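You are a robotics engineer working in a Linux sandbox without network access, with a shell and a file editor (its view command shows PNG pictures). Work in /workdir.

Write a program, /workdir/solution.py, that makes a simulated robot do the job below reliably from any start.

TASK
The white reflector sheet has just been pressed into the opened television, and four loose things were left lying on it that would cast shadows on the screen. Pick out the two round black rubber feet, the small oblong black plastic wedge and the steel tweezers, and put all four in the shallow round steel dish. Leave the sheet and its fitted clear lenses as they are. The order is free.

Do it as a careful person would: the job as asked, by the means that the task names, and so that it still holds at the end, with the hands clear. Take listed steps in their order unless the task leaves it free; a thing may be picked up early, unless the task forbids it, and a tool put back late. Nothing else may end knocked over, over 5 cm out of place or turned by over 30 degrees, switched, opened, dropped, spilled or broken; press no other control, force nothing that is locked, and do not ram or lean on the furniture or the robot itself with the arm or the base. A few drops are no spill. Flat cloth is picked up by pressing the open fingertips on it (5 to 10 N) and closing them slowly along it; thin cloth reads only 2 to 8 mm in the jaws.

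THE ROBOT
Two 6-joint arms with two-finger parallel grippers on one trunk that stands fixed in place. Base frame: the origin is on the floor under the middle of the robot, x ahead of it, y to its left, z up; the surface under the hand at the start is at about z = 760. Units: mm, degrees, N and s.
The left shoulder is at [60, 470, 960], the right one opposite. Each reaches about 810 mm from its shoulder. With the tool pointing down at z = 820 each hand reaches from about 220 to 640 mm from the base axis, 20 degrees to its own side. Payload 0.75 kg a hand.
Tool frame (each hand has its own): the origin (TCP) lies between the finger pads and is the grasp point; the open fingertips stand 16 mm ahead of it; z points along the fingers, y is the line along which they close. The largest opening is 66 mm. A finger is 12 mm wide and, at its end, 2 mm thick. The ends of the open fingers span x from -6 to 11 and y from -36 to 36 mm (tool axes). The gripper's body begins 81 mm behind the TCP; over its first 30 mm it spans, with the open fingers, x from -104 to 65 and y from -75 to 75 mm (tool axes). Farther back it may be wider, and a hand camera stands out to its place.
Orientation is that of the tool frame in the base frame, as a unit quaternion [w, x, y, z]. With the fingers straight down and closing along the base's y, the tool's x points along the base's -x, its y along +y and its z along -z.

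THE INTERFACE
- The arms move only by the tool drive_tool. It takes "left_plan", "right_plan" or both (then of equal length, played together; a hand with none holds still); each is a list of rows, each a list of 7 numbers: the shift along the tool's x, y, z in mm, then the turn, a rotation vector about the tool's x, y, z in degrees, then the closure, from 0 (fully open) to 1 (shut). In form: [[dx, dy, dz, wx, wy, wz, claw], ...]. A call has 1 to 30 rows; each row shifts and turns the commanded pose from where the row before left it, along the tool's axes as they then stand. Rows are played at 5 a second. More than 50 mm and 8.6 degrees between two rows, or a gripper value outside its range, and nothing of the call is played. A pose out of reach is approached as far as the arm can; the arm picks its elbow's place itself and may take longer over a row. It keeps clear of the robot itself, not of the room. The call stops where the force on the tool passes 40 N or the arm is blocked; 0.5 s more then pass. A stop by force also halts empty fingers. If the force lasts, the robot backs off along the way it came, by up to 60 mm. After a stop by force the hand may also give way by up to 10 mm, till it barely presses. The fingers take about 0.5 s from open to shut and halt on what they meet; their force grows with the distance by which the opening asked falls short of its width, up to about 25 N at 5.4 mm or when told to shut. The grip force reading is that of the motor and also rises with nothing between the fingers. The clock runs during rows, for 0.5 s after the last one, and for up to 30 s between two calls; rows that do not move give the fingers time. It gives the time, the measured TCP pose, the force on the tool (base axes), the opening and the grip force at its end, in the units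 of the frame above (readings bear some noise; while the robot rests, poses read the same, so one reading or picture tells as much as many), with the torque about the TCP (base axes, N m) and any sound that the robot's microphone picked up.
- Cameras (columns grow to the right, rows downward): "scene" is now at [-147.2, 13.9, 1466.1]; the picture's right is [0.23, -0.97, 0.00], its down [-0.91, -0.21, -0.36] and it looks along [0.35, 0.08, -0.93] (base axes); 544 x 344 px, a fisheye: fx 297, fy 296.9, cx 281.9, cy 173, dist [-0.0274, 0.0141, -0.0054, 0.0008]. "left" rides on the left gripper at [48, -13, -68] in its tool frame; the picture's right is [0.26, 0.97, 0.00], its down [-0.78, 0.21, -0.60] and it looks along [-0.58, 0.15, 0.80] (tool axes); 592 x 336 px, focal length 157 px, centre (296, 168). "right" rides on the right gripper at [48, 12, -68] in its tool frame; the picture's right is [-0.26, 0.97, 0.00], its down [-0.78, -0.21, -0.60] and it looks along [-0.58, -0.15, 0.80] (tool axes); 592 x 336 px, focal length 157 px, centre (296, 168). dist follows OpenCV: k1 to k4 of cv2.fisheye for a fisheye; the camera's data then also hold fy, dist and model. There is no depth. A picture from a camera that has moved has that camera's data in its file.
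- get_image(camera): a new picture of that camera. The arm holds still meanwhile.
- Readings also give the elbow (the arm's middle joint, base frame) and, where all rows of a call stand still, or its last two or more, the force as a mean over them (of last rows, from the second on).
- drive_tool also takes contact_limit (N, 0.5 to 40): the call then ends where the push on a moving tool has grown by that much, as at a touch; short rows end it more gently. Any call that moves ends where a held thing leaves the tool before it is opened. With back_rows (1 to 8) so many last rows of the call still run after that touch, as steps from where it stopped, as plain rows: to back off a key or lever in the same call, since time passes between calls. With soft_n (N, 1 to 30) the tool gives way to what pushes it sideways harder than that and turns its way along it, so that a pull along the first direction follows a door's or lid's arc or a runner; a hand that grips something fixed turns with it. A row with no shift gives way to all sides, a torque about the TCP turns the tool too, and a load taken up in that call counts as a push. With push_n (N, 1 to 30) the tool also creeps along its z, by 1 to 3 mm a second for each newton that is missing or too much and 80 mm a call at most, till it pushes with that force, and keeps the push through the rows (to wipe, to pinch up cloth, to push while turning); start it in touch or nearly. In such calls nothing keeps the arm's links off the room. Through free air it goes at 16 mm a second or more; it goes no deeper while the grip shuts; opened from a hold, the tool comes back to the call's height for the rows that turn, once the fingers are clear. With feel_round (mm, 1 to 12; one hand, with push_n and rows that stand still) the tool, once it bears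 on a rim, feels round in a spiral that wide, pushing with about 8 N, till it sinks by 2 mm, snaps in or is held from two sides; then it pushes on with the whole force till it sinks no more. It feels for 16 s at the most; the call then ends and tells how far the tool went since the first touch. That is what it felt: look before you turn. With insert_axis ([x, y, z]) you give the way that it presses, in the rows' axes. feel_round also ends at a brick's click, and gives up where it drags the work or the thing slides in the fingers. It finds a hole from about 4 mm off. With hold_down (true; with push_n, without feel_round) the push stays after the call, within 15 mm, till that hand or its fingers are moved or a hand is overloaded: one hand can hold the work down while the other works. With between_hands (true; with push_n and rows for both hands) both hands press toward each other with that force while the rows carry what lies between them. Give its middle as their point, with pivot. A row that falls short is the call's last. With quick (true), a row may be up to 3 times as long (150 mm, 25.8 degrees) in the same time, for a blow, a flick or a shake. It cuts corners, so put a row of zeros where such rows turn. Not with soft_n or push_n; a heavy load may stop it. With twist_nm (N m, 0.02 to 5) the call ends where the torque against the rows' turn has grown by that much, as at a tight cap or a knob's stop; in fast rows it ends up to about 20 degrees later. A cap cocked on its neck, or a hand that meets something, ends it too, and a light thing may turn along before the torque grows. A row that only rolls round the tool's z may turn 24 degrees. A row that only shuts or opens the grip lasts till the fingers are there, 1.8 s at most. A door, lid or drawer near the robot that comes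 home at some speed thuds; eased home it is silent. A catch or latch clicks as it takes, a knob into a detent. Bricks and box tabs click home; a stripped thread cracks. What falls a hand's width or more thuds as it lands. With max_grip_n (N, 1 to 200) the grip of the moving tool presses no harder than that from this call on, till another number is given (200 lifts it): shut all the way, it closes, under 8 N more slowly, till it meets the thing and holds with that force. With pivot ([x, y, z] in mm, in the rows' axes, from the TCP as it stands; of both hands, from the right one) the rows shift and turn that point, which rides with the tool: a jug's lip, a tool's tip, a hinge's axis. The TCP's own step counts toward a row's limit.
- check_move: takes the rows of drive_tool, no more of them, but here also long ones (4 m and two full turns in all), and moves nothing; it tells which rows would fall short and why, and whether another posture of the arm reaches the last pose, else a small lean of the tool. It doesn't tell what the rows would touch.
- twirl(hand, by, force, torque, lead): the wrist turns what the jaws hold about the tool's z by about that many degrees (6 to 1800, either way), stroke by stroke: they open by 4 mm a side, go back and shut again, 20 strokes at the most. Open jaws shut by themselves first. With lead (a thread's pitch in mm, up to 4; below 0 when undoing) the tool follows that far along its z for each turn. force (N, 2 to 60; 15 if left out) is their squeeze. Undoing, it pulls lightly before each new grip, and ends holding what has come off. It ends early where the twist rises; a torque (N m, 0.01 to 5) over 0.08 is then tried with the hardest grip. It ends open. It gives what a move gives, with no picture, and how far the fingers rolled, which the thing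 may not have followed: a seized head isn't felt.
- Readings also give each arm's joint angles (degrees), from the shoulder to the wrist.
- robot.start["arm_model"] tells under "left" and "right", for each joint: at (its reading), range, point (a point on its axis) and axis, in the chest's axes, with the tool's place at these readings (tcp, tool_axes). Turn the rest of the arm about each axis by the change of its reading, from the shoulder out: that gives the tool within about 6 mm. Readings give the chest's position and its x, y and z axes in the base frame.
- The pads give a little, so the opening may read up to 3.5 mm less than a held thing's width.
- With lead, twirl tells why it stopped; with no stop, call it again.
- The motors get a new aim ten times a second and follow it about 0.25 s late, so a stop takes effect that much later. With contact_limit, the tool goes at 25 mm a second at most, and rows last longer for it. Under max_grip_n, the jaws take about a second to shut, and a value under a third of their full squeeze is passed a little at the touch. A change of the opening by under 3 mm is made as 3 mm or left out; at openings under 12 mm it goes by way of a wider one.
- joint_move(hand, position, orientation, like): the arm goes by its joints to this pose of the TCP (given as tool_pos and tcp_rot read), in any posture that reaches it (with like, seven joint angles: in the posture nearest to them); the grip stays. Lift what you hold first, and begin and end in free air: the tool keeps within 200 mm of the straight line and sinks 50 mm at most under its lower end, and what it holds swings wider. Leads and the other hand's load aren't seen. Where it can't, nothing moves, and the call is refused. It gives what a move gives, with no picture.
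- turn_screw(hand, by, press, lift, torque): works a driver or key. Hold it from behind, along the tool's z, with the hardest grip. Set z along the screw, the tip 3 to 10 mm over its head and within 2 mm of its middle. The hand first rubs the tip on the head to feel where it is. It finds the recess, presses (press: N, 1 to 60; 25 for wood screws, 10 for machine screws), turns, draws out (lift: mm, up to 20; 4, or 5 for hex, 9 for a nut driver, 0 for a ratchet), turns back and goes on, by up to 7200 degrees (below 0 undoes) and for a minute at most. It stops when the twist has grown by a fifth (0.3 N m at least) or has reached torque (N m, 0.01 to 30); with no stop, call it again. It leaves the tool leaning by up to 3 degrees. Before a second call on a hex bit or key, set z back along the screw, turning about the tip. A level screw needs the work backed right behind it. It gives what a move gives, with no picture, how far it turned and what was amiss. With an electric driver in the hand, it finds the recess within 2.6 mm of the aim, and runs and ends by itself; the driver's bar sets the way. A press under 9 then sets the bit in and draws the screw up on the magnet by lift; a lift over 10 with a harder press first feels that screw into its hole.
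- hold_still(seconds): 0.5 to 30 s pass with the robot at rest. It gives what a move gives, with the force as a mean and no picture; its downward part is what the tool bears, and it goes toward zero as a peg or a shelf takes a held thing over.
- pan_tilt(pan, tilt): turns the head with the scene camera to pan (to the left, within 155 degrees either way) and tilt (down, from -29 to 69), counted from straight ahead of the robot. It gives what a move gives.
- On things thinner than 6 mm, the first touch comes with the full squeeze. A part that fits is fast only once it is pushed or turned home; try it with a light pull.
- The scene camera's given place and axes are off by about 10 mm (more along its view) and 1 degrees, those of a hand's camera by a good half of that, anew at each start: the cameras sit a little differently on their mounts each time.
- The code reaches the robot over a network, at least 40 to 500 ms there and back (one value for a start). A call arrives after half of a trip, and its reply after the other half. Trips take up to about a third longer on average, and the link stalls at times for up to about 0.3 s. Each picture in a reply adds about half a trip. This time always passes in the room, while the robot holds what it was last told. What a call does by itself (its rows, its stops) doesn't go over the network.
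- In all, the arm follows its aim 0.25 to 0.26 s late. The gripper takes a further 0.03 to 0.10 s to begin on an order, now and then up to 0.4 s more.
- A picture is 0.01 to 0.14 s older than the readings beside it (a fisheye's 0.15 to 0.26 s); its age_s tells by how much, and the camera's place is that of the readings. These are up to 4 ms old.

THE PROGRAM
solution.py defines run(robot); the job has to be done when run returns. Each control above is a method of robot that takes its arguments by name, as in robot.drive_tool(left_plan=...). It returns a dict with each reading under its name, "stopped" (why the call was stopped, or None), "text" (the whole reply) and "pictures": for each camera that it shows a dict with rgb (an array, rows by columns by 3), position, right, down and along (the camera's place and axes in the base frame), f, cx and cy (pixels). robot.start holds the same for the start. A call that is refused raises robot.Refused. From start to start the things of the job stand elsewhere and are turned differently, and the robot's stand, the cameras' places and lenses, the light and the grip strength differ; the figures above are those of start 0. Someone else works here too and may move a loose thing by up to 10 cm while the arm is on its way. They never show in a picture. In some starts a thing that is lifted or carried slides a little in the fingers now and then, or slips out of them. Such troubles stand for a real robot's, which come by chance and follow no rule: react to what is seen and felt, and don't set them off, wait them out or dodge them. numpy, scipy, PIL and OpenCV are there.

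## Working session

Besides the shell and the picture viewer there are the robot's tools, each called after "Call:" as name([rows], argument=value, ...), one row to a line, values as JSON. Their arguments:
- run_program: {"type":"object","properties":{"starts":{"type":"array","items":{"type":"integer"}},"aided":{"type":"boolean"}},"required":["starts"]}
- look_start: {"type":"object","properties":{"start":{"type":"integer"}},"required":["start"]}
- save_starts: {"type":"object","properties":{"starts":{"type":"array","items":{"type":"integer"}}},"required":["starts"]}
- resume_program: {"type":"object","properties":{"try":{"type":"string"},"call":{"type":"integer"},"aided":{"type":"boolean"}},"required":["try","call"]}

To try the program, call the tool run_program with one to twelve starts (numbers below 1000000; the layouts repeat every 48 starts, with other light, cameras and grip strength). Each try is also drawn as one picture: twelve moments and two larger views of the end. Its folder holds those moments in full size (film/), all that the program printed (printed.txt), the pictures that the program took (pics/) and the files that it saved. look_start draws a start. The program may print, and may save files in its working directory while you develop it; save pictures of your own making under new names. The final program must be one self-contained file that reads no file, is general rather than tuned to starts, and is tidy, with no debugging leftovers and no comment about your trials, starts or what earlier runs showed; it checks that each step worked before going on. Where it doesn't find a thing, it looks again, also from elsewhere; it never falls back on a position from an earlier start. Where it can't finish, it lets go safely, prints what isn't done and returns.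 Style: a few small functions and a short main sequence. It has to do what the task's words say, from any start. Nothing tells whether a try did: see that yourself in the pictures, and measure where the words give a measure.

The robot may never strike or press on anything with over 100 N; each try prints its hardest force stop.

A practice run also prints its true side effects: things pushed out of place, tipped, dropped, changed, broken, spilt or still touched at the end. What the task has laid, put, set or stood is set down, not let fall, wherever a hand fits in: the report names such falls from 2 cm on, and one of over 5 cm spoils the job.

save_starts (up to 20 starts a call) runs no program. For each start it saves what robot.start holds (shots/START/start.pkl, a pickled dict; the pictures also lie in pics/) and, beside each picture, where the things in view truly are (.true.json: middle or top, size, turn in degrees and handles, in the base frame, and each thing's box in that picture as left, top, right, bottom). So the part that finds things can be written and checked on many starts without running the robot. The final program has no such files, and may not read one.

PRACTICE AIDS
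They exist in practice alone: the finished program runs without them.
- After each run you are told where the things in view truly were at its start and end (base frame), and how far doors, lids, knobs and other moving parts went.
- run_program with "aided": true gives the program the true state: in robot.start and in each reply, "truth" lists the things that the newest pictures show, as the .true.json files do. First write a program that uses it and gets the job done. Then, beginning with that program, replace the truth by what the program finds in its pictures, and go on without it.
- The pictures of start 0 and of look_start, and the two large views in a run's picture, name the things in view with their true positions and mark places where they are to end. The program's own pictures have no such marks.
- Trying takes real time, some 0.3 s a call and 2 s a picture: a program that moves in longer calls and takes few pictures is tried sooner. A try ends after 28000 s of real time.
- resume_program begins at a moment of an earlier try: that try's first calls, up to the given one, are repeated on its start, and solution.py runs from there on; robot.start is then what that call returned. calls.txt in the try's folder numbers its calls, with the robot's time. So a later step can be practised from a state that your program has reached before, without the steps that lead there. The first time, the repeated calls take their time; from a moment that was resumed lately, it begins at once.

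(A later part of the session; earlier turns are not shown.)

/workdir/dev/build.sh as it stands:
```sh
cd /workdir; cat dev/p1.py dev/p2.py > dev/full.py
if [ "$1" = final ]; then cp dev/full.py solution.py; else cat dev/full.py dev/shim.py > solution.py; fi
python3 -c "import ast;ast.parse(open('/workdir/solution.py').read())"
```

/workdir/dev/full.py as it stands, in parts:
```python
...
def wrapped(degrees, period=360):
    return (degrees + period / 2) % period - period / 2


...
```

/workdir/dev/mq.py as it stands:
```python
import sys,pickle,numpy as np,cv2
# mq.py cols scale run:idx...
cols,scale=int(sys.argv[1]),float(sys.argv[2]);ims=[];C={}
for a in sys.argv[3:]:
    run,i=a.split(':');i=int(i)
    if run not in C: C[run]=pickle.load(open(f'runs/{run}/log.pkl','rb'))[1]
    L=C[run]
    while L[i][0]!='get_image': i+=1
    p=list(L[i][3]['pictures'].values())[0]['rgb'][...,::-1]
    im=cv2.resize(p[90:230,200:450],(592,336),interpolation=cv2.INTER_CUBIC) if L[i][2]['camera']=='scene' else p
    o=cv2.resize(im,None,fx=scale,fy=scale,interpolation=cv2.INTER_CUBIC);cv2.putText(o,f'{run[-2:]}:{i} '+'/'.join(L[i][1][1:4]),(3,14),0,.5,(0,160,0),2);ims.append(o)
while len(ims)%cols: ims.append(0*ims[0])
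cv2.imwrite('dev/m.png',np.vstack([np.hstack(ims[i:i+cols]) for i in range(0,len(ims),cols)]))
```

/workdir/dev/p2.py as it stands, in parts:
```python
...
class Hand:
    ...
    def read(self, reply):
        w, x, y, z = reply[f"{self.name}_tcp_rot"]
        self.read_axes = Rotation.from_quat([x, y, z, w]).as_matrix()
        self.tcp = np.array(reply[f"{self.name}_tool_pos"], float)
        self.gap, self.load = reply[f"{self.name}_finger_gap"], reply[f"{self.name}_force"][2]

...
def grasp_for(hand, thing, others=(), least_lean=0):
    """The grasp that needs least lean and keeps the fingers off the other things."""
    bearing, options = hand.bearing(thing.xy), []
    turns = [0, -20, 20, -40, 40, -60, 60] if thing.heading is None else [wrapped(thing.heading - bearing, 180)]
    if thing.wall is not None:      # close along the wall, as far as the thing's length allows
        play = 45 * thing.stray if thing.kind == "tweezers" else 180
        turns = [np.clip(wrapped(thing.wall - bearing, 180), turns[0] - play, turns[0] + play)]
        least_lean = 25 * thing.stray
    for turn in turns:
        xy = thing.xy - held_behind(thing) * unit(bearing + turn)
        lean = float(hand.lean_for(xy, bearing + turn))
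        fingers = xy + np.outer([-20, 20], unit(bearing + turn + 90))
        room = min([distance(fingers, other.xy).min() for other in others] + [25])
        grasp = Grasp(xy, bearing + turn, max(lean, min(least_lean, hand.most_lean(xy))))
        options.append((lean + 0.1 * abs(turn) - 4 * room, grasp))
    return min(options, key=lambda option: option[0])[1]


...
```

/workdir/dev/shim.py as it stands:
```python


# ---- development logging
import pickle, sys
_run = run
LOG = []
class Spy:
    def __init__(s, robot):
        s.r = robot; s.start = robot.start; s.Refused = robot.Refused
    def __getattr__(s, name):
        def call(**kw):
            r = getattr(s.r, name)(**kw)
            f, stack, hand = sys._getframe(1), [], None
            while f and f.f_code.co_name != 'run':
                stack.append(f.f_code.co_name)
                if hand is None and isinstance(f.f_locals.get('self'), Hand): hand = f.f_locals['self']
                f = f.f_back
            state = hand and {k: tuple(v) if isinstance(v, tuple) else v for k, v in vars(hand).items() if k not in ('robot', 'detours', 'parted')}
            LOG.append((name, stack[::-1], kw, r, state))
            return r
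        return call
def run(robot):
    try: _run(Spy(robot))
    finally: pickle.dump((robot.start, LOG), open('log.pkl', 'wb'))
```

View /workdir/runs/025_start1/film.png

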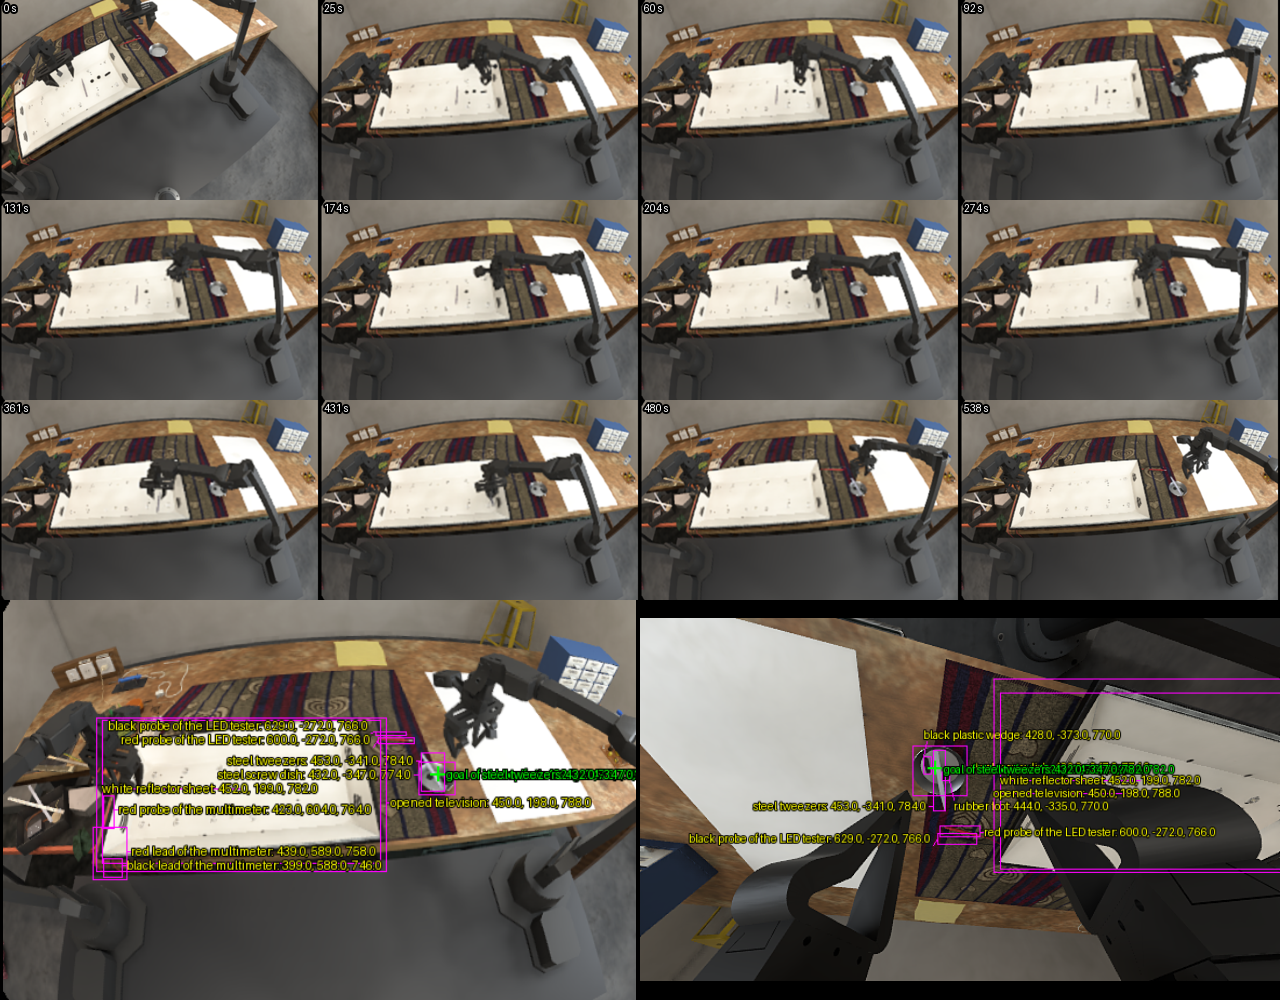

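```bash
cd /workdir; python dev/lg.py 025_start1 | grep PIC | sed -n '36,200p' | cut -c1-200 | awk 'NR%2==1'; echo; python dev/lg.py 025_start2 | grep PIC | cut -c1-200 | tail -45
```

```text
152 PIC right move/pick/straddle/follow/look 774.6 W[426,-375,770] D[430,-348,774] F[441,-109,786] F[450,41,775] T[439,92,773]
177 PIC right move/put_in_dish/put_in_dish/look 774.6 W[426,-375,770] D[430,-348,774] F[444,-339,809] F[452,41,775] T[440,93,773]
191 PIC right check_dish/hover_over_dish/views_round/look 774.6 W[425,-375,770] D[429,-349,774] F[441,-337,770] F[452,41,775] T[440,93,773]
195 PIC right move/pick/follow/look 774.6 W[425,-375,770] D[429,-349,774] F[452,41,775] T[440,93,773]
207 PIC right move/pick/straddle/follow/look 775.4 W[425,-375,770] D[429,-349,774] F[454,43,775] T[442,94,773]
219 PIC right check_dish/hover_over_dish/views_round/look 775.4 W[425,-375,770] D[429,-349,774] F[441,-336,770] F[438,-161,817] T[442,92,773]
223 PIC right next_thing/search_table/sight/views_round/look 775.4 W[425,-375,770] D[429,-349,774] F[441,-336,770] F[438,-161,817] T[442,92,773]
227 PIC right next_thing/search_table/sight/views_round/look 775.4 W[425,-375,770] D[429,-349,774] F[438,-161,817] T[442,92,773]
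232 PIC left move/calibrate/look 772.0 W[425,-375,770] D[429,-349,774] F[441,-336,770] F[438,-161,817] T[442,92,773]
236 PIC left move/calibrate/look 772.0 D[429,-349,774] F[441,-336,770] F[438,-161,817] T[442,92,773]
240 PIC left move/calibrate/look 772.0 W[425,-375,770] D[429,-349,774] F[441,-336,770] F[438,-161,817] T[442,92,773]
244 PIC left move/pick/follow/look 774.7 D[429,-349,774] F[441,-336,770] F[438,-161,817] T[442,92,773]
255 PIC left move/pick/straddle/follow/look 773.8 D[429,-349,774] F[441,-336,770] F[438,-161,817] T[442,92,773]
270 PIC right check_dish/hover_over_dish/views_round/look 775.4 W[425,-375,770] D[429,-349,774] F[441,-336,770] F[438,-161,817] T[382,-18,774]
274 PIC right next_thing/search_table/sight/views_round/look 775.4 W[425,-375,770] D[429,-349,774] F[441,-336,770] F[438,-161,817] T[382,-18,774]
278 PIC right next_thing/search_table/sight/views_round/look 775.4 D[429,-349,774] F[438,-161,817] T[382,-18,774]
282 PIC right move/pick/sight/views_round/look 775.4 W[425,-375,770] D[429,-349,774] T[382,-18,774]
288 PIC right move/pick/straddle/follow/look 775.4 W[425,-375,770] D[429,-349,774] T[382,-18,774]
306 PIC scene survey None W[425,-375,770] D[429,-349,774] T[407,-79,777]
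310 PIC right next_thing/search_table/sight/views_round/look 774.2 W[425,-375,770] D[429,-349,774] F[441,-336,770] F[438,-161,817] T[407,-79,777]
314 PIC right next_thing/search_table/sight/views_round/look 774.2 W[425,-375,770] D[429,-349,774] F[441,-336,770] F[438,-161,817] T[407,-79,777]
318 PIC right next_thing/search_table/sight/views_round/look 774.2 D[429,-349,774] F[441,-336,770] F[438,-161,817] T[407,-79,777]
322 PIC right next_thing/search_table/sight/views_round/look 774.2 W[425,-375,770] D[429,-349,774] F[441,-336,770] F[438,-161,817] T[407,-79,777]
326 PIC right next_thing/search_table/sight/views_round/look 774.2 D[429,-349,774] F[438,-161,817] T[407,-79,777]
330 PIC right move/pick/sight/views_round/look 774.2 W[425,-375,770] D[429,-349,774] F[441,-336,770] F[438,-161,817] T[407,-79,777]
337 PIC right move/pick/straddle/follow/look 774.2 W[425,-375,770] D[429,-349,774] F[441,-336,770] T[407,-79,777]
353 PIC right move/put_in_dish/put_in_dish/look 774.2 W[425,-375,770] D[429,-349,774] F[441,-336,770] F[439,-161,817] T[453,-343,816]
367 PIC right check_dish/hover_over_dish/views_round/look 774.2 W[428,-374,770] D[432,-348,774] F[444,-336,770] F[439,-161,817] T[459,-340,785]
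371 PIC right next_thing/search_table/sight/views_round/look 774.2 W[428,-374,770] D[432,-348,774] F[444,-335,770] F[439,-161,817] T[458,-340,785]
375 PIC right next_thing/search_table/sight/views_round/look 774.2 D[432,-347,774] F[439,-161,817] T[457,-340,784]
379 PIC right next_thing/search_table/sight/views_round/look 774.2 W[428,-374,770] D[432,-347,774] F[444,-335,770] F[439,-161,817] T[456,-340,784]
383 PIC right next_thing/search_table/sight/views_round/look 774.2 D[432,-347,774] F[444,-335,770] F[439,-161,817] T[456,-341,784]
387 PIC right next_thing/search_table/sight/views_round/look 774.2 D[432,-347,774] F[444,-335,770] F[439,-161,817] T[455,-341,784]
391 PIC right next_thing/search_table/sight/views_round/look 774.2 W[428,-373,770] D[432,-347,774] F[444,-335,770] T[455,-341,784]
395 PIC right next_thing/search_table/sight/views_round/look 774.2 W[428,-373,770] D[432,-347,774] F[444,-335,770] F[439,-161,817] T[454,-341,784]
399 PIC right next_thing/search_sheet/views_round/look 774.2 D[432,-347,774] F[439,-161,817] T[454,-341,784]
403 PIC right next_thing/search_sheet/views_round/look 774.2 D[432,-347,774] F[439,-161,817] T[453,-341,784]
408 PIC left next_thing/search_sheet/views_round/look 773.8 W[428,-373,770] D[432,-347,774] F[444,-335,770] F[439,-161,817] T[453,-341,784]
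412 PIC left next_thing/search_sheet/views_round/look 773.8 D[432,-347,774] F[439,-161,817] T[453,-341,784]
416 PIC left next_thing/search_sheet/views_round/look 773.8 D[432,-347,774] T[453,-341,784]
420 PIC left next_thing/search_sheet/views_round/look 773.8 D[432,-347,774] T[453,-341,784]
424 PIC left next_thing/search_sheet/views_round/look 773.8 D[432,-347,774] T[453,-341,784]
428 PIC left next_thing/search_sheet/views_round/look 773.8 W[428,-373,770] D[432,-347,774] F[444,-335,770] F[439,-161,817] T[453,-341,784]
432 PIC left next_thing/search_sheet/views_round/look 773.8 D[432,-347,774] T[453,-341,784]

283 PIC left move/pick/follow/look 771.9 W[351,-301,770] D[373,-310,774] F[375,-323,770] F[383,-292,770] T[440,92,773]
288 PIC left move/pick/straddle/follow/look 771.9 W[351,-301,770] D[373,-310,774] F[375,-323,770] F[383,-292,770] T[440,92,773]
294 PIC left move/pick/straddle/follow/look 772.4 W[351,-301,770] D[373,-310,774] F[375,-323,770] F[383,-292,770] T[441,91,773]
308 PIC scene survey None W[351,-301,770] D[373,-310,774] F[375,-323,770] F[383,-292,770] T[376,-11,774]
310 PIC right check_dish/hover_over_dish/views_round/look 774.2 W[351,-301,770] D[373,-310,774] F[375,-323,770] F[383,-292,770] T[376,-11,774]
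312 PIC right move/pick/sight/views_round/look 774.2 D[373,-310,774] T[376,-11,774]
314 PIC right move/pick/follow/look 774.2 D[373,-310,774] T[376,-11,774]
319 PIC right move/pick/straddle/follow/look 774.2 D[373,-310,774] T[376,-11,774]
325 PIC right move/pick/straddle/follow/look 776.0 D[373,-310,774] T[376,-11,774]
335 PIC scene survey None D[373,-310,774] T[382,-183,763]
337 PIC right check_dish/hover_over_dish/views_round/look 776.0 W[351,-301,770] D[373,-310,774] F[375,-323,770] F[383,-292,770] T[382,-183,763]
339 PIC right next_thing/search_table/sight/views_round/look 776.0 W[351,-301,770] D[373,-310,774] F[375,-323,770] F[383,-292,770] T[382,-183,763]
341 PIC right move/pick/sight/views_round/look 776.0 D[373,-310,774] T[382,-183,763]
343 PIC right move/pick/sight/views_round/look 776.0 W[351,-301,770] D[373,-310,774] F[375,-323,770] F[383,-292,770] T[382,-183,763]
345 PIC right move/pick/follow/look 776.0 D[373,-310,774] T[382,-183,763]
347 PIC scene survey None D[373,-310,774] T[382,-183,763]
349 PIC right check_dish/hover_over_dish/views_round/look 776.0 W[351,-301,770] D[373,-310,774] F[375,-323,770] F[383,-292,770] T[382,-183,763]
351 PIC right next_thing/search_table/sight/views_round/look 776.0 W[351,-301,770] D[373,-310,774] F[375,-323,770] F[383,-292,770] T[382,-183,763]
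353 PIC right move/pick/sight/views_round/look 776.0 D[373,-310,774] T[382,-183,763]
355 PIC right move/pick/sight/views_round/look 776.0 W[351,-301,770] D[373,-310,774] F[375,-323,770] F[383,-292,770] T[382,-183,763]
357 PIC right move/pick/follow/look 776.0 D[373,-310,774] T[382,-183,763]
359 PIC scene survey None D[373,-310,774] T[382,-183,763]
361 PIC right check_dish/hover_over_dish/views_round/look 776.0 W[351,-301,770] D[373,-310,774] F[375,-323,770] F[383,-292,770] T[382,-183,763]
363 PIC right next_thing/search_table/sight/views_round/look 776.0 W[351,-301,770] D[373,-310,774] F[375,-323,770] F[383,-292,770] T[382,-183,763]
365 PIC right move/pick/sight/views_round/look 776.0 D[373,-310,774] T[382,-183,763]
367 PIC right move/pick/sight/views_round/look 776.0 W[351,-301,770] D[373,-310,774] F[375,-323,770] F[383,-292,770] T[382,-183,763]
369 PIC right move/pick/follow/look 776.0 D[373,-310,774] T[382,-183,763]
371 PIC scene survey None D[373,-310,774] T[382,-183,763]
373 PIC right check_dish/hover_over_dish/views_round/look 776.0 W[351,-301,770] D[373,-310,774] F[375,-323,770] F[383,-292,770] T[382,-183,763]
375 PIC right next_thing/search_table/sight/views_round/look 776.0 W[351,-301,770] D[373,-310,774] F[375,-323,770] F[383,-292,770] T[382,-183,763]
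377 PIC right move/pick/sight/views_round/look 776.0 D[373,-310,774] T[382,-183,763]
379 PIC right move/pick/sight/views_round/look 776.0 W[351,-301,770] D[373,-310,774] F[375,-323,770] F[383,-292,770] T[382,-183,763]
381 PIC right move/pick/follow/look 776.0 D[373,-310,774] T[382,-183,763]
383 PIC scene survey None D[373,-310,774] T[382,-183,763]
385 PIC right check_dish/hover_over_dish/views_round/look 776.0 W[351,-301,770] D[373,-310,774] F[375,-323,770] F[383,-292,770] T[382,-183,763]
387 PIC right next_thing/search_table/sight/views_round/look 776.0 W[351,-301,770] D[373,-310,774] F[375,-323,770] F[383,-292,770] T[382,-183,763]
389 PIC right move/pick/sight/views_round/look 776.0 D[373,-310,774] T[382,-183,763]
391 PIC right move/pick/sight/views_round/look 776.0 W[351,-301,770] D[373,-310,774] F[375,-323,770] F[383,-292,770] T[382,-183,763]
393 PIC right move/pick/follow/look 776.0 D[373,-310,774] T[382,-183,763]
395 PIC scene survey None D[373,-310,774] T[382,-183,763]
397 PIC right check_dish/hover_over_dish/views_round/look 776.0 W[351,-301,770] D[373,-310,774] F[375,-323,770] F[383,-292,770] T[382,-183,763]
399 PIC right next_thing/search_table/sight/views_round/look 776.0 W[351,-301,770] D[373,-310,774] F[375,-323,770] F[383,-292,770] T[382,-183,763]
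401 PIC right move/pick/sight/views_round/look 776.0 D[373,-310,774] T[382,-183,763]
403 PIC right move/pick/sight/views_round/look 776.0 W[351,-301,770] D[373,-310,774] F[375,-323,770] F[383,-292,770] T[382,-183,763]
405 PIC right move/pick/follow/look 776.0 D[373,-310,774] T[382,-183,763]
```

```bash
cd /workdir; python dev/mq.py 2 1.2 025_start2:339 025_start2:341 025_start2:343 025_start2:345; cat dev/v_stray.py; python dev/lg.py 025_start2 336 346 | cut -c1-200
```

```text
import sys,pickle;sys.path.insert(0,'dev');from full import *
from t_sight import view
rows=[]
for run in sys.argv[1:]:
    st,L=pickle.load(open(f'runs/{run}/log.pkl','rb'));ims=[]
    for i,e in enumerate(L):
        if e[0]=='get_image' and e[1]==['look']:
            h,v=view(e);g=h.locate(GRIP)[:2];im,grid=v.from_above(g,130,h.sheet_z-11+HALF_HEIGHT)
            o=(255*(im[...,::-1]/255)**.6).astype(np.uint8).copy();cv2.putText(o,str(i),(3,14),0,.5,(0,200,0),2);ims.append(o)
    ims+= [0*ims[0]]*(6-len(ims));rows.append(np.hstack(ims))
cv2.imwrite('dev/m.png',np.vstack(rows))
rows=[]
for run in sys.argv[1:]:
    st,L=pickle.load(open(f'runs/{run}/log.pkl','rb'))
    S=[View(e[3]['pictures']['scene']).from_above((450,-230),(200,200),765)[0] for e in L if e[0]=='get_image' and e[2]['camera']=='scene']
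    d=np.abs(np.log(cv2.GaussianBlur(S[-1],(0,0),3)+10)-np.log(cv2.GaussianBlur(S[1],(0,0),3)+10))
    rows.append(np.vstack([255*(S[-1][...,::-1]/255)**.6,np.clip(d[...,::-1]*500,0,255)]).astype(np.uint8))
cv2.imwrite('dev/m1.png',np.hstack(rows))
336 396 r check_dish/hover_over_dish/views_round/go [ 374.9 -304.5  888.8] lag [ 1.   3.  10.3] r [ 0.4 -0.6 -0.4] F [ 0.7 -1.   6.8] g 65.9  
337 PIC right check_dish/hover_over_dish/views_round/look 776.0 W[351,-301,770] D[373,-310,774] F[375,-323,770] F[383,-292,770] T[382,-183,763]
338 399 r next_thing/search_table/sight/views_round/go [ 371.6 -180.7  885.5] lag [0.2 0.5 7. ] r [-0.1 -0.5 -0.6] F [-11.5 -10.1  -1.1] g 65.9  
339 PIC right next_thing/search_table/sight/views_round/look 776.0 W[351,-301,770] D[373,-310,774] F[375,-323,770] F[383,-292,770] T[382,-183,763]
340 401 r move/pick/sight/views_round/go [ 376.9 -182.5  873.4] lag [-1.   1.3 -4.3] r [-1.   1.1 -0.1] F [12.6  9.2 -4.6] g 65.9  
341 PIC right move/pick/sight/views_round/look 776.0 D[373,-310,774] T[382,-183,763]
342 402 r move/pick/sight/views_round/go [ 340.7 -228.8  877.2] lag [-0.3  2.2 -0.5] r [-0.6  0.8  0. ] F [11.2  7.9 -4.1] g 65.9  
343 PIC right move/pick/sight/views_round/look 776.0 W[351,-301,770] D[373,-310,774] F[375,-323,770] F[383,-292,770] T[382,-183,763]
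344 404 r move/pick/go [ 386.2 -192.8  854.4] lag [-4.2 -1.9  6.7] r [ 0.  -0.1 -0.2] F [-10.   -7.8   3.8] g 65.9  
345 PIC right move/pick/follow/look 776.0 D[373,-310,774] T[382,-183,763]
346 406 r survey/clear_hands/clear/park/go [ 327.6 -326.4  998. ] lag [-3.3  3.1 -4.5] r [-0.3  0.8  0.1] F [ 0.4  0.6 -9.6] g 65.9  
```

View /workdir/dev/m.png

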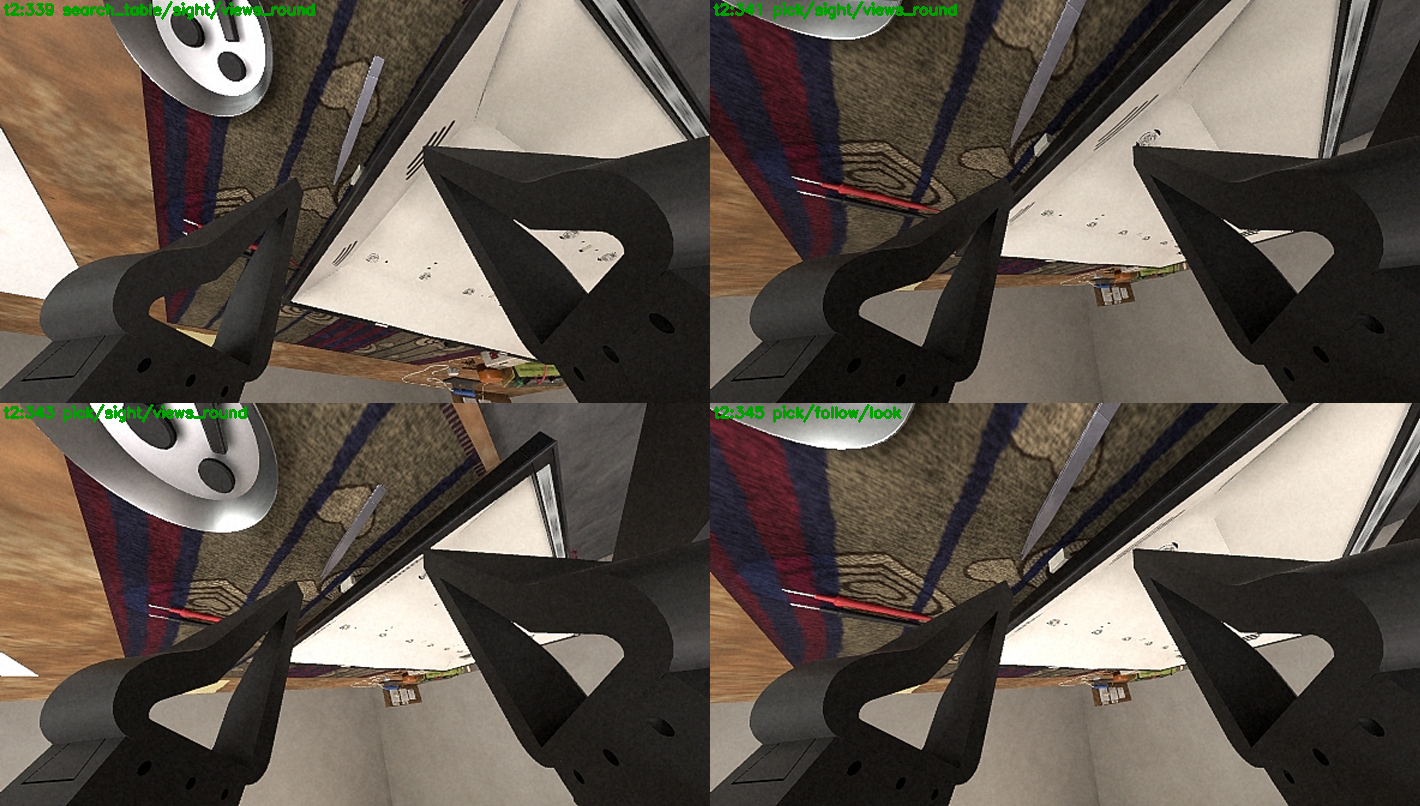

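```bash
cd /workdir; python - <<'E'
s=open('dev/p2.py').read()
old=s[s.index("    if thing.wall is not None:      # close along the wall"):s.index("    for turn in turns:\n        xy = thing.xy - held_behind")]
new='''    if thing.wall is not None:      # close along the wall and lean off it, as far as the thing's length allows
        play, least_lean = (45 * thing.stray, 12 * thing.stray) if thing.kind == "tweezers" else (180, 25 * thing.stray)
        turns = [np.clip(wrapped(thing.wall - bearing, 180), turns[0] - play, turns[0] + play)]
'''
s=s.replace(old,new)
open('dev/p2.py','w').write(s)
E
sh dev/build.sh; grep -n "play" dev/p2.py
```

```text
223:        play, least_lean = (45 * thing.stray, 12 * thing.stray) if thing.kind == "tweezers" else (180, 25 * thing.stray)
224:        turns = [np.clip(wrapped(thing.wall - bearing, 180), turns[0] - play, turns[0] + play)]
```

Call:
run_program(starts=[13,15,16,17,18], aided=true)

```text
start 13: the program ran to its end; ended at 381 s after 310 calls; force stops 0; side effects: none; picture: runs/026_start13/film.png
truly, at the start (base frame, mm): black plastic wedge middle [441.0, 0.0, 777.0], turned -83.0 degrees; steel screw dish middle [421.0, -272.0, 774.0], turned 106.0 degrees; rubber foot middle [450.0, 50.0, 776.0], turned -90.0 degrees; rubber foot middle [450.0, 90.0, 775.0], turned -88.0 degrees; steel tweezers middle [439.0, 142.0, 773.0], turned -4.0 degrees; sprung leg of the steel tweezers middle [438.0, 142.0, 776.0], turned to 3.4 degrees (shut 0.0, open 4.0); white reflector sheet middle [451.0, 249.0, 782.0], its own corners [[251.0, 598.0, 809.0], [251.0, -98.0, 809.0], [652.0, -98.0, 808.0], [652.0, 598.0, 808.0]], 100% lying open; opened television middle [450.0, 248.0, 788.0], turned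 -90.0 degrees; red probe of the LED tester middle [600.0, -223.0, 766.0], turned -98.0 degrees; black probe of the LED tester middle [630.0, -223.0, 766.0], turned -98.0 degrees; heart pattern blanket middle [635.0, 143.0, 761.0], its own corners [[260.0, 633.0, 761.0], [260.0, -315.0, 761.0], [1010.0, -315.0, 761.0], [1010.0, 482.0, 761.0]], 100% lying open
truly, at the end (base frame, mm): black plastic wedge middle [429.0, -294.0, 770.0], turned -156.0 degrees; steel screw dish middle [425.0, -275.0, 774.0], turned 106.0 degrees; rubber foot middle [440.0, -260.0, 770.0], turned -103.0 degrees; rubber foot middle [410.0, -263.0, 770.0], turned -105.0 degrees; steel tweezers middle [450.0, -265.0, 782.0], turned 23.0 degrees; sprung leg of the steel tweezers middle [449.0, -265.0, 785.0], turned to 3.4 degrees (shut 0.0, open 4.0); white reflector sheet middle [452.0, 249.0, 782.0], its own corners [[252.0, 598.0, 808.0], [252.0, -98.0, 808.0], [653.0, -97.0, 810.0], [653.0, 598.0, 809.0]], 100% lying open; opened television middle [450.0, 248.0, 788.0], turned -90.0 degrees; red probe of the LED tester middle [600.0, -223.0, 766.0], turned -98.0 degrees; black lead of the multimeter middle [399.0, 638.0, 746.0]; red lead of the multimeter middle [439.0, 639.0, 758.0]; black probe of the LED tester middle [630.0, -223.0, 766.0], turned -98.0 degrees
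truly, parts that move: sprung leg of the steel tweezers turns from 0 (shut) to 4 (open) degrees: 3.4 at the start, 3.3 to 3.5 on the way, 3.4 at the end; top drawer of the chest slides from 0 (shut) to 380 (open) mm: 0 at the start, 0 to 0 on the way, 0 at the end
All four things lie in the dish.

start 15: the program ran to its end; ended at 262 s after 216 calls; force stops 0; side effects: none; picture: runs/026_start15/film.png
truly, at the start (base frame, mm): black plastic wedge middle [441.0, -50.0, 777.0], turned -83.0 degrees; steel screw dish middle [501.0, -313.0, 774.0], turned 6.0 degrees; rubber foot middle [450.0, 0.0, 776.0], turned -90.0 degrees; rubber foot middle [450.0, 40.0, 775.0], turned -89.0 degrees; steel tweezers middle [439.0, 92.0, 773.0], turned -4.0 degrees; sprung leg of the steel tweezers middle [438.0, 92.0, 776.0], turned to 3.4 degrees (shut 0.0, open 4.0); white reflector sheet middle [451.0, 199.0, 782.0], its own corners [[251.0, 548.0, 809.0], [251.0, -148.0, 809.0], [652.0, -148.0, 808.0], [652.0, 548.0, 808.0]], 100% lying open; opened television middle [450.0, 198.0, 788.0], turned -90.0 degrees; heart pattern blanket middle [635.0, 93.0, 761.0], its own corners [[260.0, 583.0, 761.0], [260.0, -365.0, 761.0], [1010.0, -365.0, 761.0], [1010.0, 432.0, 761.0]], 100% lying open; red probe of the LED tester middle [600.0, -273.0, 766.0], turned -98.0 degrees; black probe of the LED tester middle [630.0, -273.0, 766.0], turned -98.0 degrees
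truly, at the end (base frame, mm): black plastic wedge middle [505.0, -335.0, 771.0], turned -161.0 degrees; steel screw dish middle [508.0, -319.0, 774.0], turned 9.0 degrees; rubber foot middle [520.0, -305.0, 770.0], turned -123.0 degrees; rubber foot middle [492.0, -307.0, 770.0], turned -121.0 degrees; steel tweezers middle [540.0, -313.0, 783.0], turned 19.0 degrees; sprung leg of the steel tweezers middle [539.0, -313.0, 786.0], turned to 3.4 degrees (shut 0.0, open 4.0); white reflector sheet middle [452.0, 200.0, 782.0], its own corners [[252.0, 549.0, 808.0], [252.0, -147.0, 808.0], [652.0, -147.0, 809.0], [653.0, 549.0, 809.0]], 100% lying open; opened television middle [450.0, 198.0, 788.0], turned -90.0 degrees; black lead of the multimeter middle [399.0, 588.0, 746.0]; red probe of the multimeter middle [423.0, 604.0, 764.0], turned 0.0 degrees; red lead of the multimeter middle [439.0, 589.0, 758.0]; red probe of the LED tester middle [600.0, -273.0, 766.0], turned -98.0 degrees; black probe of the LED tester middle [630.0, -273.0, 766.0], turned -98.0 degrees
truly, parts that move: sprung leg of the steel tweezers turns from 0 (shut) to 4 (open) degrees: 3.4 at the start, 3.3 to 3.6 on the way, 3.4 at the end; top drawer of the chest slides from 0 (shut) to 380 (open) mm: 0 at the start, 0 to 0 on the way, 0 at the end
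All four things lie in the dish.

start 16: the program ran to its end; ended at 358 s after 321 calls; force stops 0; side effects: none; picture: runs/026_start16/film.png
truly, at the start (base frame, mm): black plastic wedge middle [491.0, 0.0, 777.0], turned -82.0 degrees; steel screw dish middle [430.0, -209.0, 774.0], turned 55.0 degrees; rubber foot middle [500.0, 50.0, 776.0], turned -90.0 degrees; rubber foot middle [500.0, 90.0, 775.0], turned -89.0 degrees; steel tweezers middle [489.0, 142.0, 773.0], turned -4.0 degrees; sprung leg of the steel tweezers middle [488.0, 142.0, 776.0], turned to 3.4 degrees (shut 0.0, open 4.0); white reflector sheet middle [501.0, 249.0, 782.0], its own corners [[301.0, 598.0, 809.0], [301.0, -98.0, 809.0], [702.0, -98.0, 808.0], [702.0, 598.0, 808.0]], 100% lying open; opened television middle [500.0, 248.0, 788.0], turned -90.0 degrees; heart pattern blanket middle [685.0, 143.0, 761.0], its own corners [[310.0, 633.0, 761.0], [310.0, -315.0, 761.0], [1060.0, -315.0, 761.0], [1060.0, 482.0, 761.0]], 100% lying open; red probe of the LED tester middle [650.0, -223.0, 766.0], turned -98.0 degrees; black probe of the LED tester middle [680.0, -223.0, 766.0], turned -98.0 degrees
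truly, at the end (base frame, mm): black plastic wedge middle [436.0, -229.0, 770.0], turned 20.0 degrees; steel screw dish middle [434.0, -211.0, 774.0], turned 52.0 degrees; rubber foot middle [446.0, -200.0, 770.0], turned -97.0 degrees; rubber foot middle [420.0, -201.0, 770.0], turned -98.0 degrees; steel tweezers middle [462.0, -203.0, 782.0], turned 28.0 degrees; sprung leg of the steel tweezers middle [461.0, -203.0, 785.0], turned to 3.4 degrees (shut 0.0, open 4.0); white reflector sheet middle [503.0, 250.0, 783.0], its own corners [[302.0, 598.0, 808.0], [303.0, -97.0, 809.0], [704.0, -97.0, 809.0], [703.0, 599.0, 808.0]], 100% lying open; opened television middle [501.0, 248.0, 788.0], turned -90.0 degrees; black lead of the multimeter middle [449.0, 638.0, 746.0]; red probe of the LED tester middle [650.0, -223.0, 766.0], turned -98.0 degrees; red lead of the multimeter middle [489.0, 639.0, 758.0]; black probe of the LED tester middle [680.0, -223.0, 766.0], turned -98.0 degrees
truly, parts that move: sprung leg of the steel tweezers turns from 0 (shut) to 4 (open) degrees: 3.4 at the start, 3.2 to 3.4 on the way, 3.4 at the end; top drawer of the chest slides from 0 (shut) to 380 (open) mm: 0 at the start, 0 to 0 on the way, 0 at the end
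All four things lie in the dish.

start 17: the program ran to its end; ended at 475 s after 312 calls; force stops 0; side effects: none; picture: runs/026_start17/film.png
truly, at the start (base frame, mm): steel screw dish middle [537.0, -356.0, 774.0], turned -55.0 degrees; rubber foot middle [500.0, -1.0, 776.0], turned -90.0 degrees; rubber foot middle [500.0, 40.0, 775.0], turned -88.0 degrees; steel tweezers middle [489.0, 92.0, 773.0], turned -4.0 degrees; sprung leg of the steel tweezers middle [488.0, 92.0, 776.0], turned to 3.4 degrees (shut 0.0, open 4.0); white reflector sheet middle [501.0, 199.0, 782.0], its own corners [[301.0, 548.0, 809.0], [301.0, -148.0, 809.0], [702.0, -148.0, 808.0], [702.0, 548.0, 808.0]], 100% lying open; opened television middle [500.0, 198.0, 788.0], turned -90.0 degrees; red probe of the LED tester middle [650.0, -273.0, 766.0], turned -98.0 degrees; heart pattern blanket middle [685.0, 93.0, 761.0], its own corners [[310.0, 583.0, 761.0], [310.0, -365.0, 761.0], [1060.0, -365.0, 761.0], [1060.0, 432.0, 761.0]], 100% lying open
truly, at the end (base frame, mm): black plastic wedge middle [526.0, -359.0, 770.0], turned -163.0 degrees; steel screw dish middle [540.0, -369.0, 774.0], turned -58.0 degrees; rubber foot middle [521.0, -342.0, 778.0], turned -124.0 degrees; steel tweezers middle [563.0, -363.0, 781.0], turned 14.0 degrees; sprung leg of the steel tweezers middle [562.0, -363.0, 784.0], turned to 3.4 degrees (shut 0.0, open 4.0); white reflector sheet middle [502.0, 198.0, 782.0], its own corners [[301.0, 546.0, 808.0], [302.0, -150.0, 808.0], [702.0, -149.0, 810.0], [702.0, 547.0, 809.0]], 100% lying open; opened television middle [500.0, 198.0, 788.0], turned -90.0 degrees; black lead of the multimeter middle [449.0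, 588.0, 746.0]; red lead of the multimeter middle [489.0, 589.0, 758.0]; red probe of the LED tester middle [650.0, -273.0, 766.0], turned -98.0 degrees; black probe of the LED tester middle [679.0, -273.0, 766.0], turned -98.0 degrees
truly, parts that move: sprung leg of the steel tweezers turns from 0 (shut) to 4 (open) degrees: 3.4 at the start, 3.2 to 3.5 on the way, 3.4 at the end; top drawer of the chest slides from 0 (shut) to 380 (open) mm: 0 at the start, 0 to 0 on the way, 0 at the end; second drawer of the chest slides from 0 (shut) to 380 (open) mm: 0 at the start, 0 to 0 on the way, 0 at the end
Trying again: the right hand does not hold the foot
All four things lie in the dish.

start 18: the program ran to its end; ended at 711 s after 472 calls; force stops 0; side effects: none; picture: runs/026_start18/film.png
truly, at the start (base frame, mm): black plastic wedge middle [441.0, 0.0, 777.0], turned -82.0 degrees; steel screw dish middle [477.0, -286.0, 774.0], turned -43.0 degrees; rubber foot middle [450.0, 49.0, 776.0], turned -89.0 degrees; rubber foot middle [450.0, 90.0, 775.0], turned -87.0 degrees; steel tweezers middle [439.0, 142.0, 773.0], turned -4.0 degrees; white reflector sheet middle [451.0, 249.0, 782.0], its own corners [[251.0, 598.0, 809.0], [251.0, -98.0, 809.0], [652.0, -98.0, 808.0], [652.0, 598.0, 808.0]], 100% lying open; opened television middle [450.0, 248.0, 788.0], turned -90.0 degrees; sprung leg of the steel tweezers middle [438.0, 142.0, 776.0], turned to 3.4 degrees (shut 0.0, open 4.0); heart pattern blanket middle [635.0, 143.0, 761.0], its own corners [[260.0, 633.0, 761.0], [260.0, -315.0, 761.0], [1010.0, -315.0, 761.0], [1010.0, 482.0, 761.0]], 100% lying open; red probe of the LED tester middle [600.0, -223.0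, 766.0], turned -98.0 degrees
truly, at the end (base frame, mm): black plastic wedge middle [485.0, -309.0, 770.0], turned -160.0 degrees; steel screw dish middle [476.0, -279.0, 774.0], turned -41.0 degrees; rubber foot middle [488.0, -268.0, 770.0], turned 30.0 degrees; steel tweezers middle [497.0, -273.0, 781.0], turned 24.0 degrees; sprung leg of the steel tweezers middle [496.0, -273.0, 784.0], turned to 3.4 degrees (shut 0.0, open 4.0); white reflector sheet middle [452.0, 250.0, 783.0], its own corners [[252.0, 599.0, 808.0], [252.0, -97.0, 809.0], [653.0, -97.0, 809.0], [653.0, 599.0, 809.0]], 100% lying open; opened television middle [450.0, 249.0, 788.0], turned -90.0 degrees; red probe of the LED tester middle [600.0, -223.0, 766.0], turned -98.0 degrees; black lead of the multimeter middle [399.0, 638.0, 746.0]; red lead of the multimeter middle [439.0, 639.0, 758.0]; black probe of the LED tester middle [630.0, -223.0, 766.0], turned -98.0 degrees
truly, parts that move: sprung leg of the steel tweezers turns from 0 (shut) to 4 (open) degrees: 3.4 at the start, 3.2 to 3.6 on the way, 3.4 at the end; top drawer of the chest slides from 0 (shut) to 380 (open) mm: 0 at the start, 0 to 0 on the way, 0 at the end; red rocker switch of the LED tester turns from -12 (shut) to 12 (open) degrees: -12 at the start, -12 to -12 on the way, -12 at the end
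Trying again: the right arm stopped: stopped in row 7 (right hand): the held thing left the tool; the commanded pose is now the measured one
Trying again: the right hand does not hold the foot
Not done: the dish shows 2 of the 3 black things, and the tweezers.
```

```bash
cd /workdir; python dev/lg.py 026_start18 | grep -n "left the tool" | cut -c1-250; python dev/lg.py 026_start18 | grep PIC | cut -c1-170 | awk '{k=$4" "$6$7$8$9$10; if(k!=p) print; p=k}' | sed -n '14,75p'
```

```text
72 PIC left move/pick/follow/look 771.6 W[481,-308,770] D[475,-283,774] F[449,50,776] F[441,109,775] T[438,142,773]
77 PIC left move/pick/straddle/follow/look 771.6 W[481,-308,770] D[475,-283,774] F[449,50,776] F[441,109,775] T[438,142,773]
83 PIC left move/pick/straddle/follow/look 773.0 W[481,-308,770] D[475,-283,774] F[451,48,775] F[442,107,775] T[440,140,773]
101 PIC scene survey None W[481,-308,770] D[475,-283,774] F[327,30,777] F[443,107,775] T[440,142,773]
103 PIC right check_dish/hover_over_dish/views_round/look 768.4 W[481,-308,770] D[475,-283,774] F[327,30,777] F[443,107,775] T[440,142,773]
105 PIC right move/pick/sight/views_round/look 768.4 D[475,-283,774] F[327,30,777] F[443,107,775] T[440,142,773]
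107 PIC right move/pick/follow/look 768.4 D[475,-283,774] F[327,30,777] F[443,107,775] T[440,142,773]
112 PIC right move/pick/straddle/follow/look 768.4 D[475,-283,774] F[327,30,777] F[443,107,775] T[440,142,773]
117 PIC right move/pick/straddle/follow/look 768.4 D[475,-283,774] F[323,31,776] F[443,108,775] T[441,143,773]
124 PIC scene survey None D[475,-283,774] F[387,-82,801] F[443,108,775] T[441,143,773]
126 PIC right check_dish/hover_over_dish/views_round/look 768.4 W[481,-308,770] D[475,-283,774] F[387,-82,801] F[443,108,775] T[441,143,773]
128 PIC right next_thing/search_table/sight/views_round/look 768.4 W[481,-308,770] D[475,-283,774] F[387,-82,801] F[443,108,775] T[441,143,773]
139 PIC left move/pick/sight/views_round/look 773.0 W[481,-308,770] D[475,-283,774] F[387,-82,801] F[443,108,775] T[441,143,773]
141 PIC left move/pick/follow/look 773.0 W[481,-308,770] D[475,-283,774] F[387,-82,801] F[443,108,775] T[441,143,773]
146 PIC left move/pick/straddle/follow/look 773.0 W[481,-308,770] D[475,-283,774] F[387,-82,801] F[443,108,775] T[441,143,773]
153 PIC left move/pick/straddle/follow/look 772.7 W[481,-308,770] D[475,-283,774] F[387,-81,801] F[443,108,775] T[441,143,773]
171 PIC scene survey None W[481,-308,770] D[475,-283,774] F[389,-77,798] F[324,29,777] T[441,143,773]
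173 PIC right check_dish/hover_over_dish/views_round/look 768.4 W[481,-308,770] D[475,-283,774] F[389,-77,798] F[324,29,777] T[441,143,773]
175 PIC right next_thing/search_table/sight/views_round/look 768.4 W[481,-308,770] D[475,-283,774] F[389,-77,798] F[324,29,777] T[441,143,773]
185 PIC right move/pick/sight/views_round/look 768.4 D[475,-283,774] F[389,-77,798] F[324,29,777] T[441,143,773]
187 PIC right move/pick/follow/look 768.4 D[475,-283,774] F[389,-77,798] F[324,29,777] T[441,143,773]
192 PIC right move/pick/straddle/follow/look 768.4 D[475,-283,774] F[389,-77,798] F[324,29,777] T[441,143,773]
197 PIC right move/pick/straddle/follow/look 768.4 D[475,-283,774] F[389,-77,796] F[324,29,774] T[441,144,773]
203 PIC scene survey None D[475,-283,774] F[390,-73,795] F[330,27,776] T[441,143,773]
205 PIC right check_dish/hover_over_dish/views_round/look 768.4 W[481,-308,770] D[475,-283,774] F[390,-73,795] F[330,27,776] T[441,143,773]
207 PIC right next_thing/search_table/sight/views_round/look 768.4 W[481,-308,770] D[475,-283,774] F[390,-73,795] F[330,27,776] T[441,143,773]
217 PIC right next_thing/search_table/sight/views_round/look 768.4 D[475,-283,774] F[390,-73,795] F[330,27,776] T[441,143,773]
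223 PIC right next_thing/search_table/sight/views_round/look 768.4 D[475,-283,774] F[330,27,776] T[441,143,773]
225 PIC right next_thing/search_table/sight/views_round/look 768.4 D[475,-283,774] F[390,-73,795] F[330,27,776] T[441,143,773]
227 PIC right move/pick/sight/views_round/look 768.4 D[475,-283,774] F[390,-73,795] F[330,27,776] T[441,143,773]
229 PIC right move/pick/follow/look 768.4 D[475,-283,774] F[390,-73,795] F[330,27,776] T[441,143,773]
234 PIC right move/pick/straddle/follow/look 768.4 D[475,-283,774] F[390,-73,795] F[330,27,776] T[441,143,773]
239 PIC right move/pick/straddle/follow/look 773.1 D[475,-283,774] F[390,-72,794] F[330,27,775] T[441,144,773]
248 PIC right move/put_in_dish/look 773.1 W[481,-308,770] D[475,-283,774] F[484,-271,810] T[441,144,773]
261 PIC scene survey None W[480,-308,770] D[473,-281,774] F[486,-270,770] T[441,144,773]
263 PIC right check_dish/hover_over_dish/views_round/look 773.1 W[480,-308,770] D[473,-281,774] F[390,-72,794] F[486,-270,770] T[441,144,773]
265 PIC right next_thing/search_table/sight/views_round/look 773.1 W[480,-308,770] D[473,-281,774] F[390,-72,794] F[486,-270,770] T[441,144,773]
275 PIC right next_thing/search_table/sight/views_round/look 773.1 D[473,-281,774] F[390,-72,794] F[486,-270,770] T[441,144,773]
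281 PIC right next_thing/search_table/sight/views_round/look 773.1 D[473,-281,774] F[486,-270,770] T[441,144,773]
283 PIC right next_thing/search_table/sight/views_round/look 773.1 D[473,-281,774] F[390,-72,794] F[486,-270,770] T[441,144,773]
285 PIC right next_thing/search_table/sight/views_round/look 773.1 W[480,-308,770] D[473,-281,774] F[486,-270,770] T[441,144,773]
287 PIC right next_thing/search_table/sight/views_round/look 773.1 W[480,-308,770] D[473,-281,774] F[390,-72,794] F[486,-270,770] T[441,144,773]
291 PIC right next_thing/search_table/sight/views_round/look 773.1 W[480,-308,770] D[473,-281,774] F[486,-270,770] T[441,144,773]
296 PIC left move/pick/sight/views_round/look 772.7 W[480,-308,770] D[473,-281,774] F[390,-72,794] F[486,-270,770] T[441,144,773]
298 PIC left move/pick/follow/look 772.7 W[480,-308,770] D[473,-281,774] F[486,-270,770] T[441,144,773]
303 PIC left move/pick/straddle/follow/look 772.7 W[480,-308,770] D[473,-281,774] F[486,-270,770] T[441,144,773]
309 PIC left move/pick/straddle/follow/look 772.5 W[480,-308,770] D[473,-281,774] F[486,-270,770] T[442,143,773]
323 PIC scene survey None W[480,-308,770] D[473,-281,774] F[486,-270,770] T[383,43,774]
325 PIC right check_dish/hover_over_dish/views_round/look 773.1 W[480,-308,770] D[473,-281,774] F[390,-67,791] F[486,-270,770] T[383,43,774]
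327 PIC right next_thing/search_table/sight/views_round/look 773.1 W[480,-308,770] D[473,-281,774] F[390,-67,791] F[486,-270,770] T[383,43,774]
337 PIC right next_thing/search_table/sight/views_round/look 773.1 D[473,-281,774] F[390,-67,791] T[383,43,774]
343 PIC right next_thing/search_table/sight/views_round/look 773.1 D[473,-281,774] T[383,43,774]
345 PIC right next_thing/search_table/sight/views_round/look 773.1 D[473,-281,774] F[390,-67,791] T[383,43,774]
347 PIC right next_thing/search_table/sight/views_round/look 773.1 W[480,-308,770] D[473,-281,774] F[486,-270,770] T[383,43,774]
349 PIC right next_thing/search_table/sight/views_round/look 773.1 W[480,-308,770] D[473,-281,774] F[390,-67,791] F[486,-270,770] T[383,43,774]
353 PIC right next_thing/search_table/sight/views_round/look 773.1 W[480,-308,770] D[473,-281,774] F[486,-270,770] T[383,43,774]
357 PIC right move/pick/sight/views_round/look 773.1 W[480,-308,770] D[473,-281,774] F[390,-67,791] F[486,-270,770] T[383,43,774]
359 PIC right move/pick/follow/look 773.1 W[480,-308,770] D[473,-281,774] F[390,-67,791] F[486,-270,770] T[383,43,774]
363 PIC right move/pick/straddle/follow/look 773.1 D[473,-281,774] F[390,-67,791] T[383,43,774]
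370 PIC right move/pick/straddle/follow/look 772.1 D[473,-281,774] F[390,-66,791] T[383,44,774]
379 PIC right move/put_in_dish/look 772.1 W[480,-308,770] D[473,-281,774] F[486,-270,770] T[503,-275,812]
391 PIC scene survey None W[484,-309,770] D[475,-279,774] F[488,-268,770] T[501,-272,782]
```

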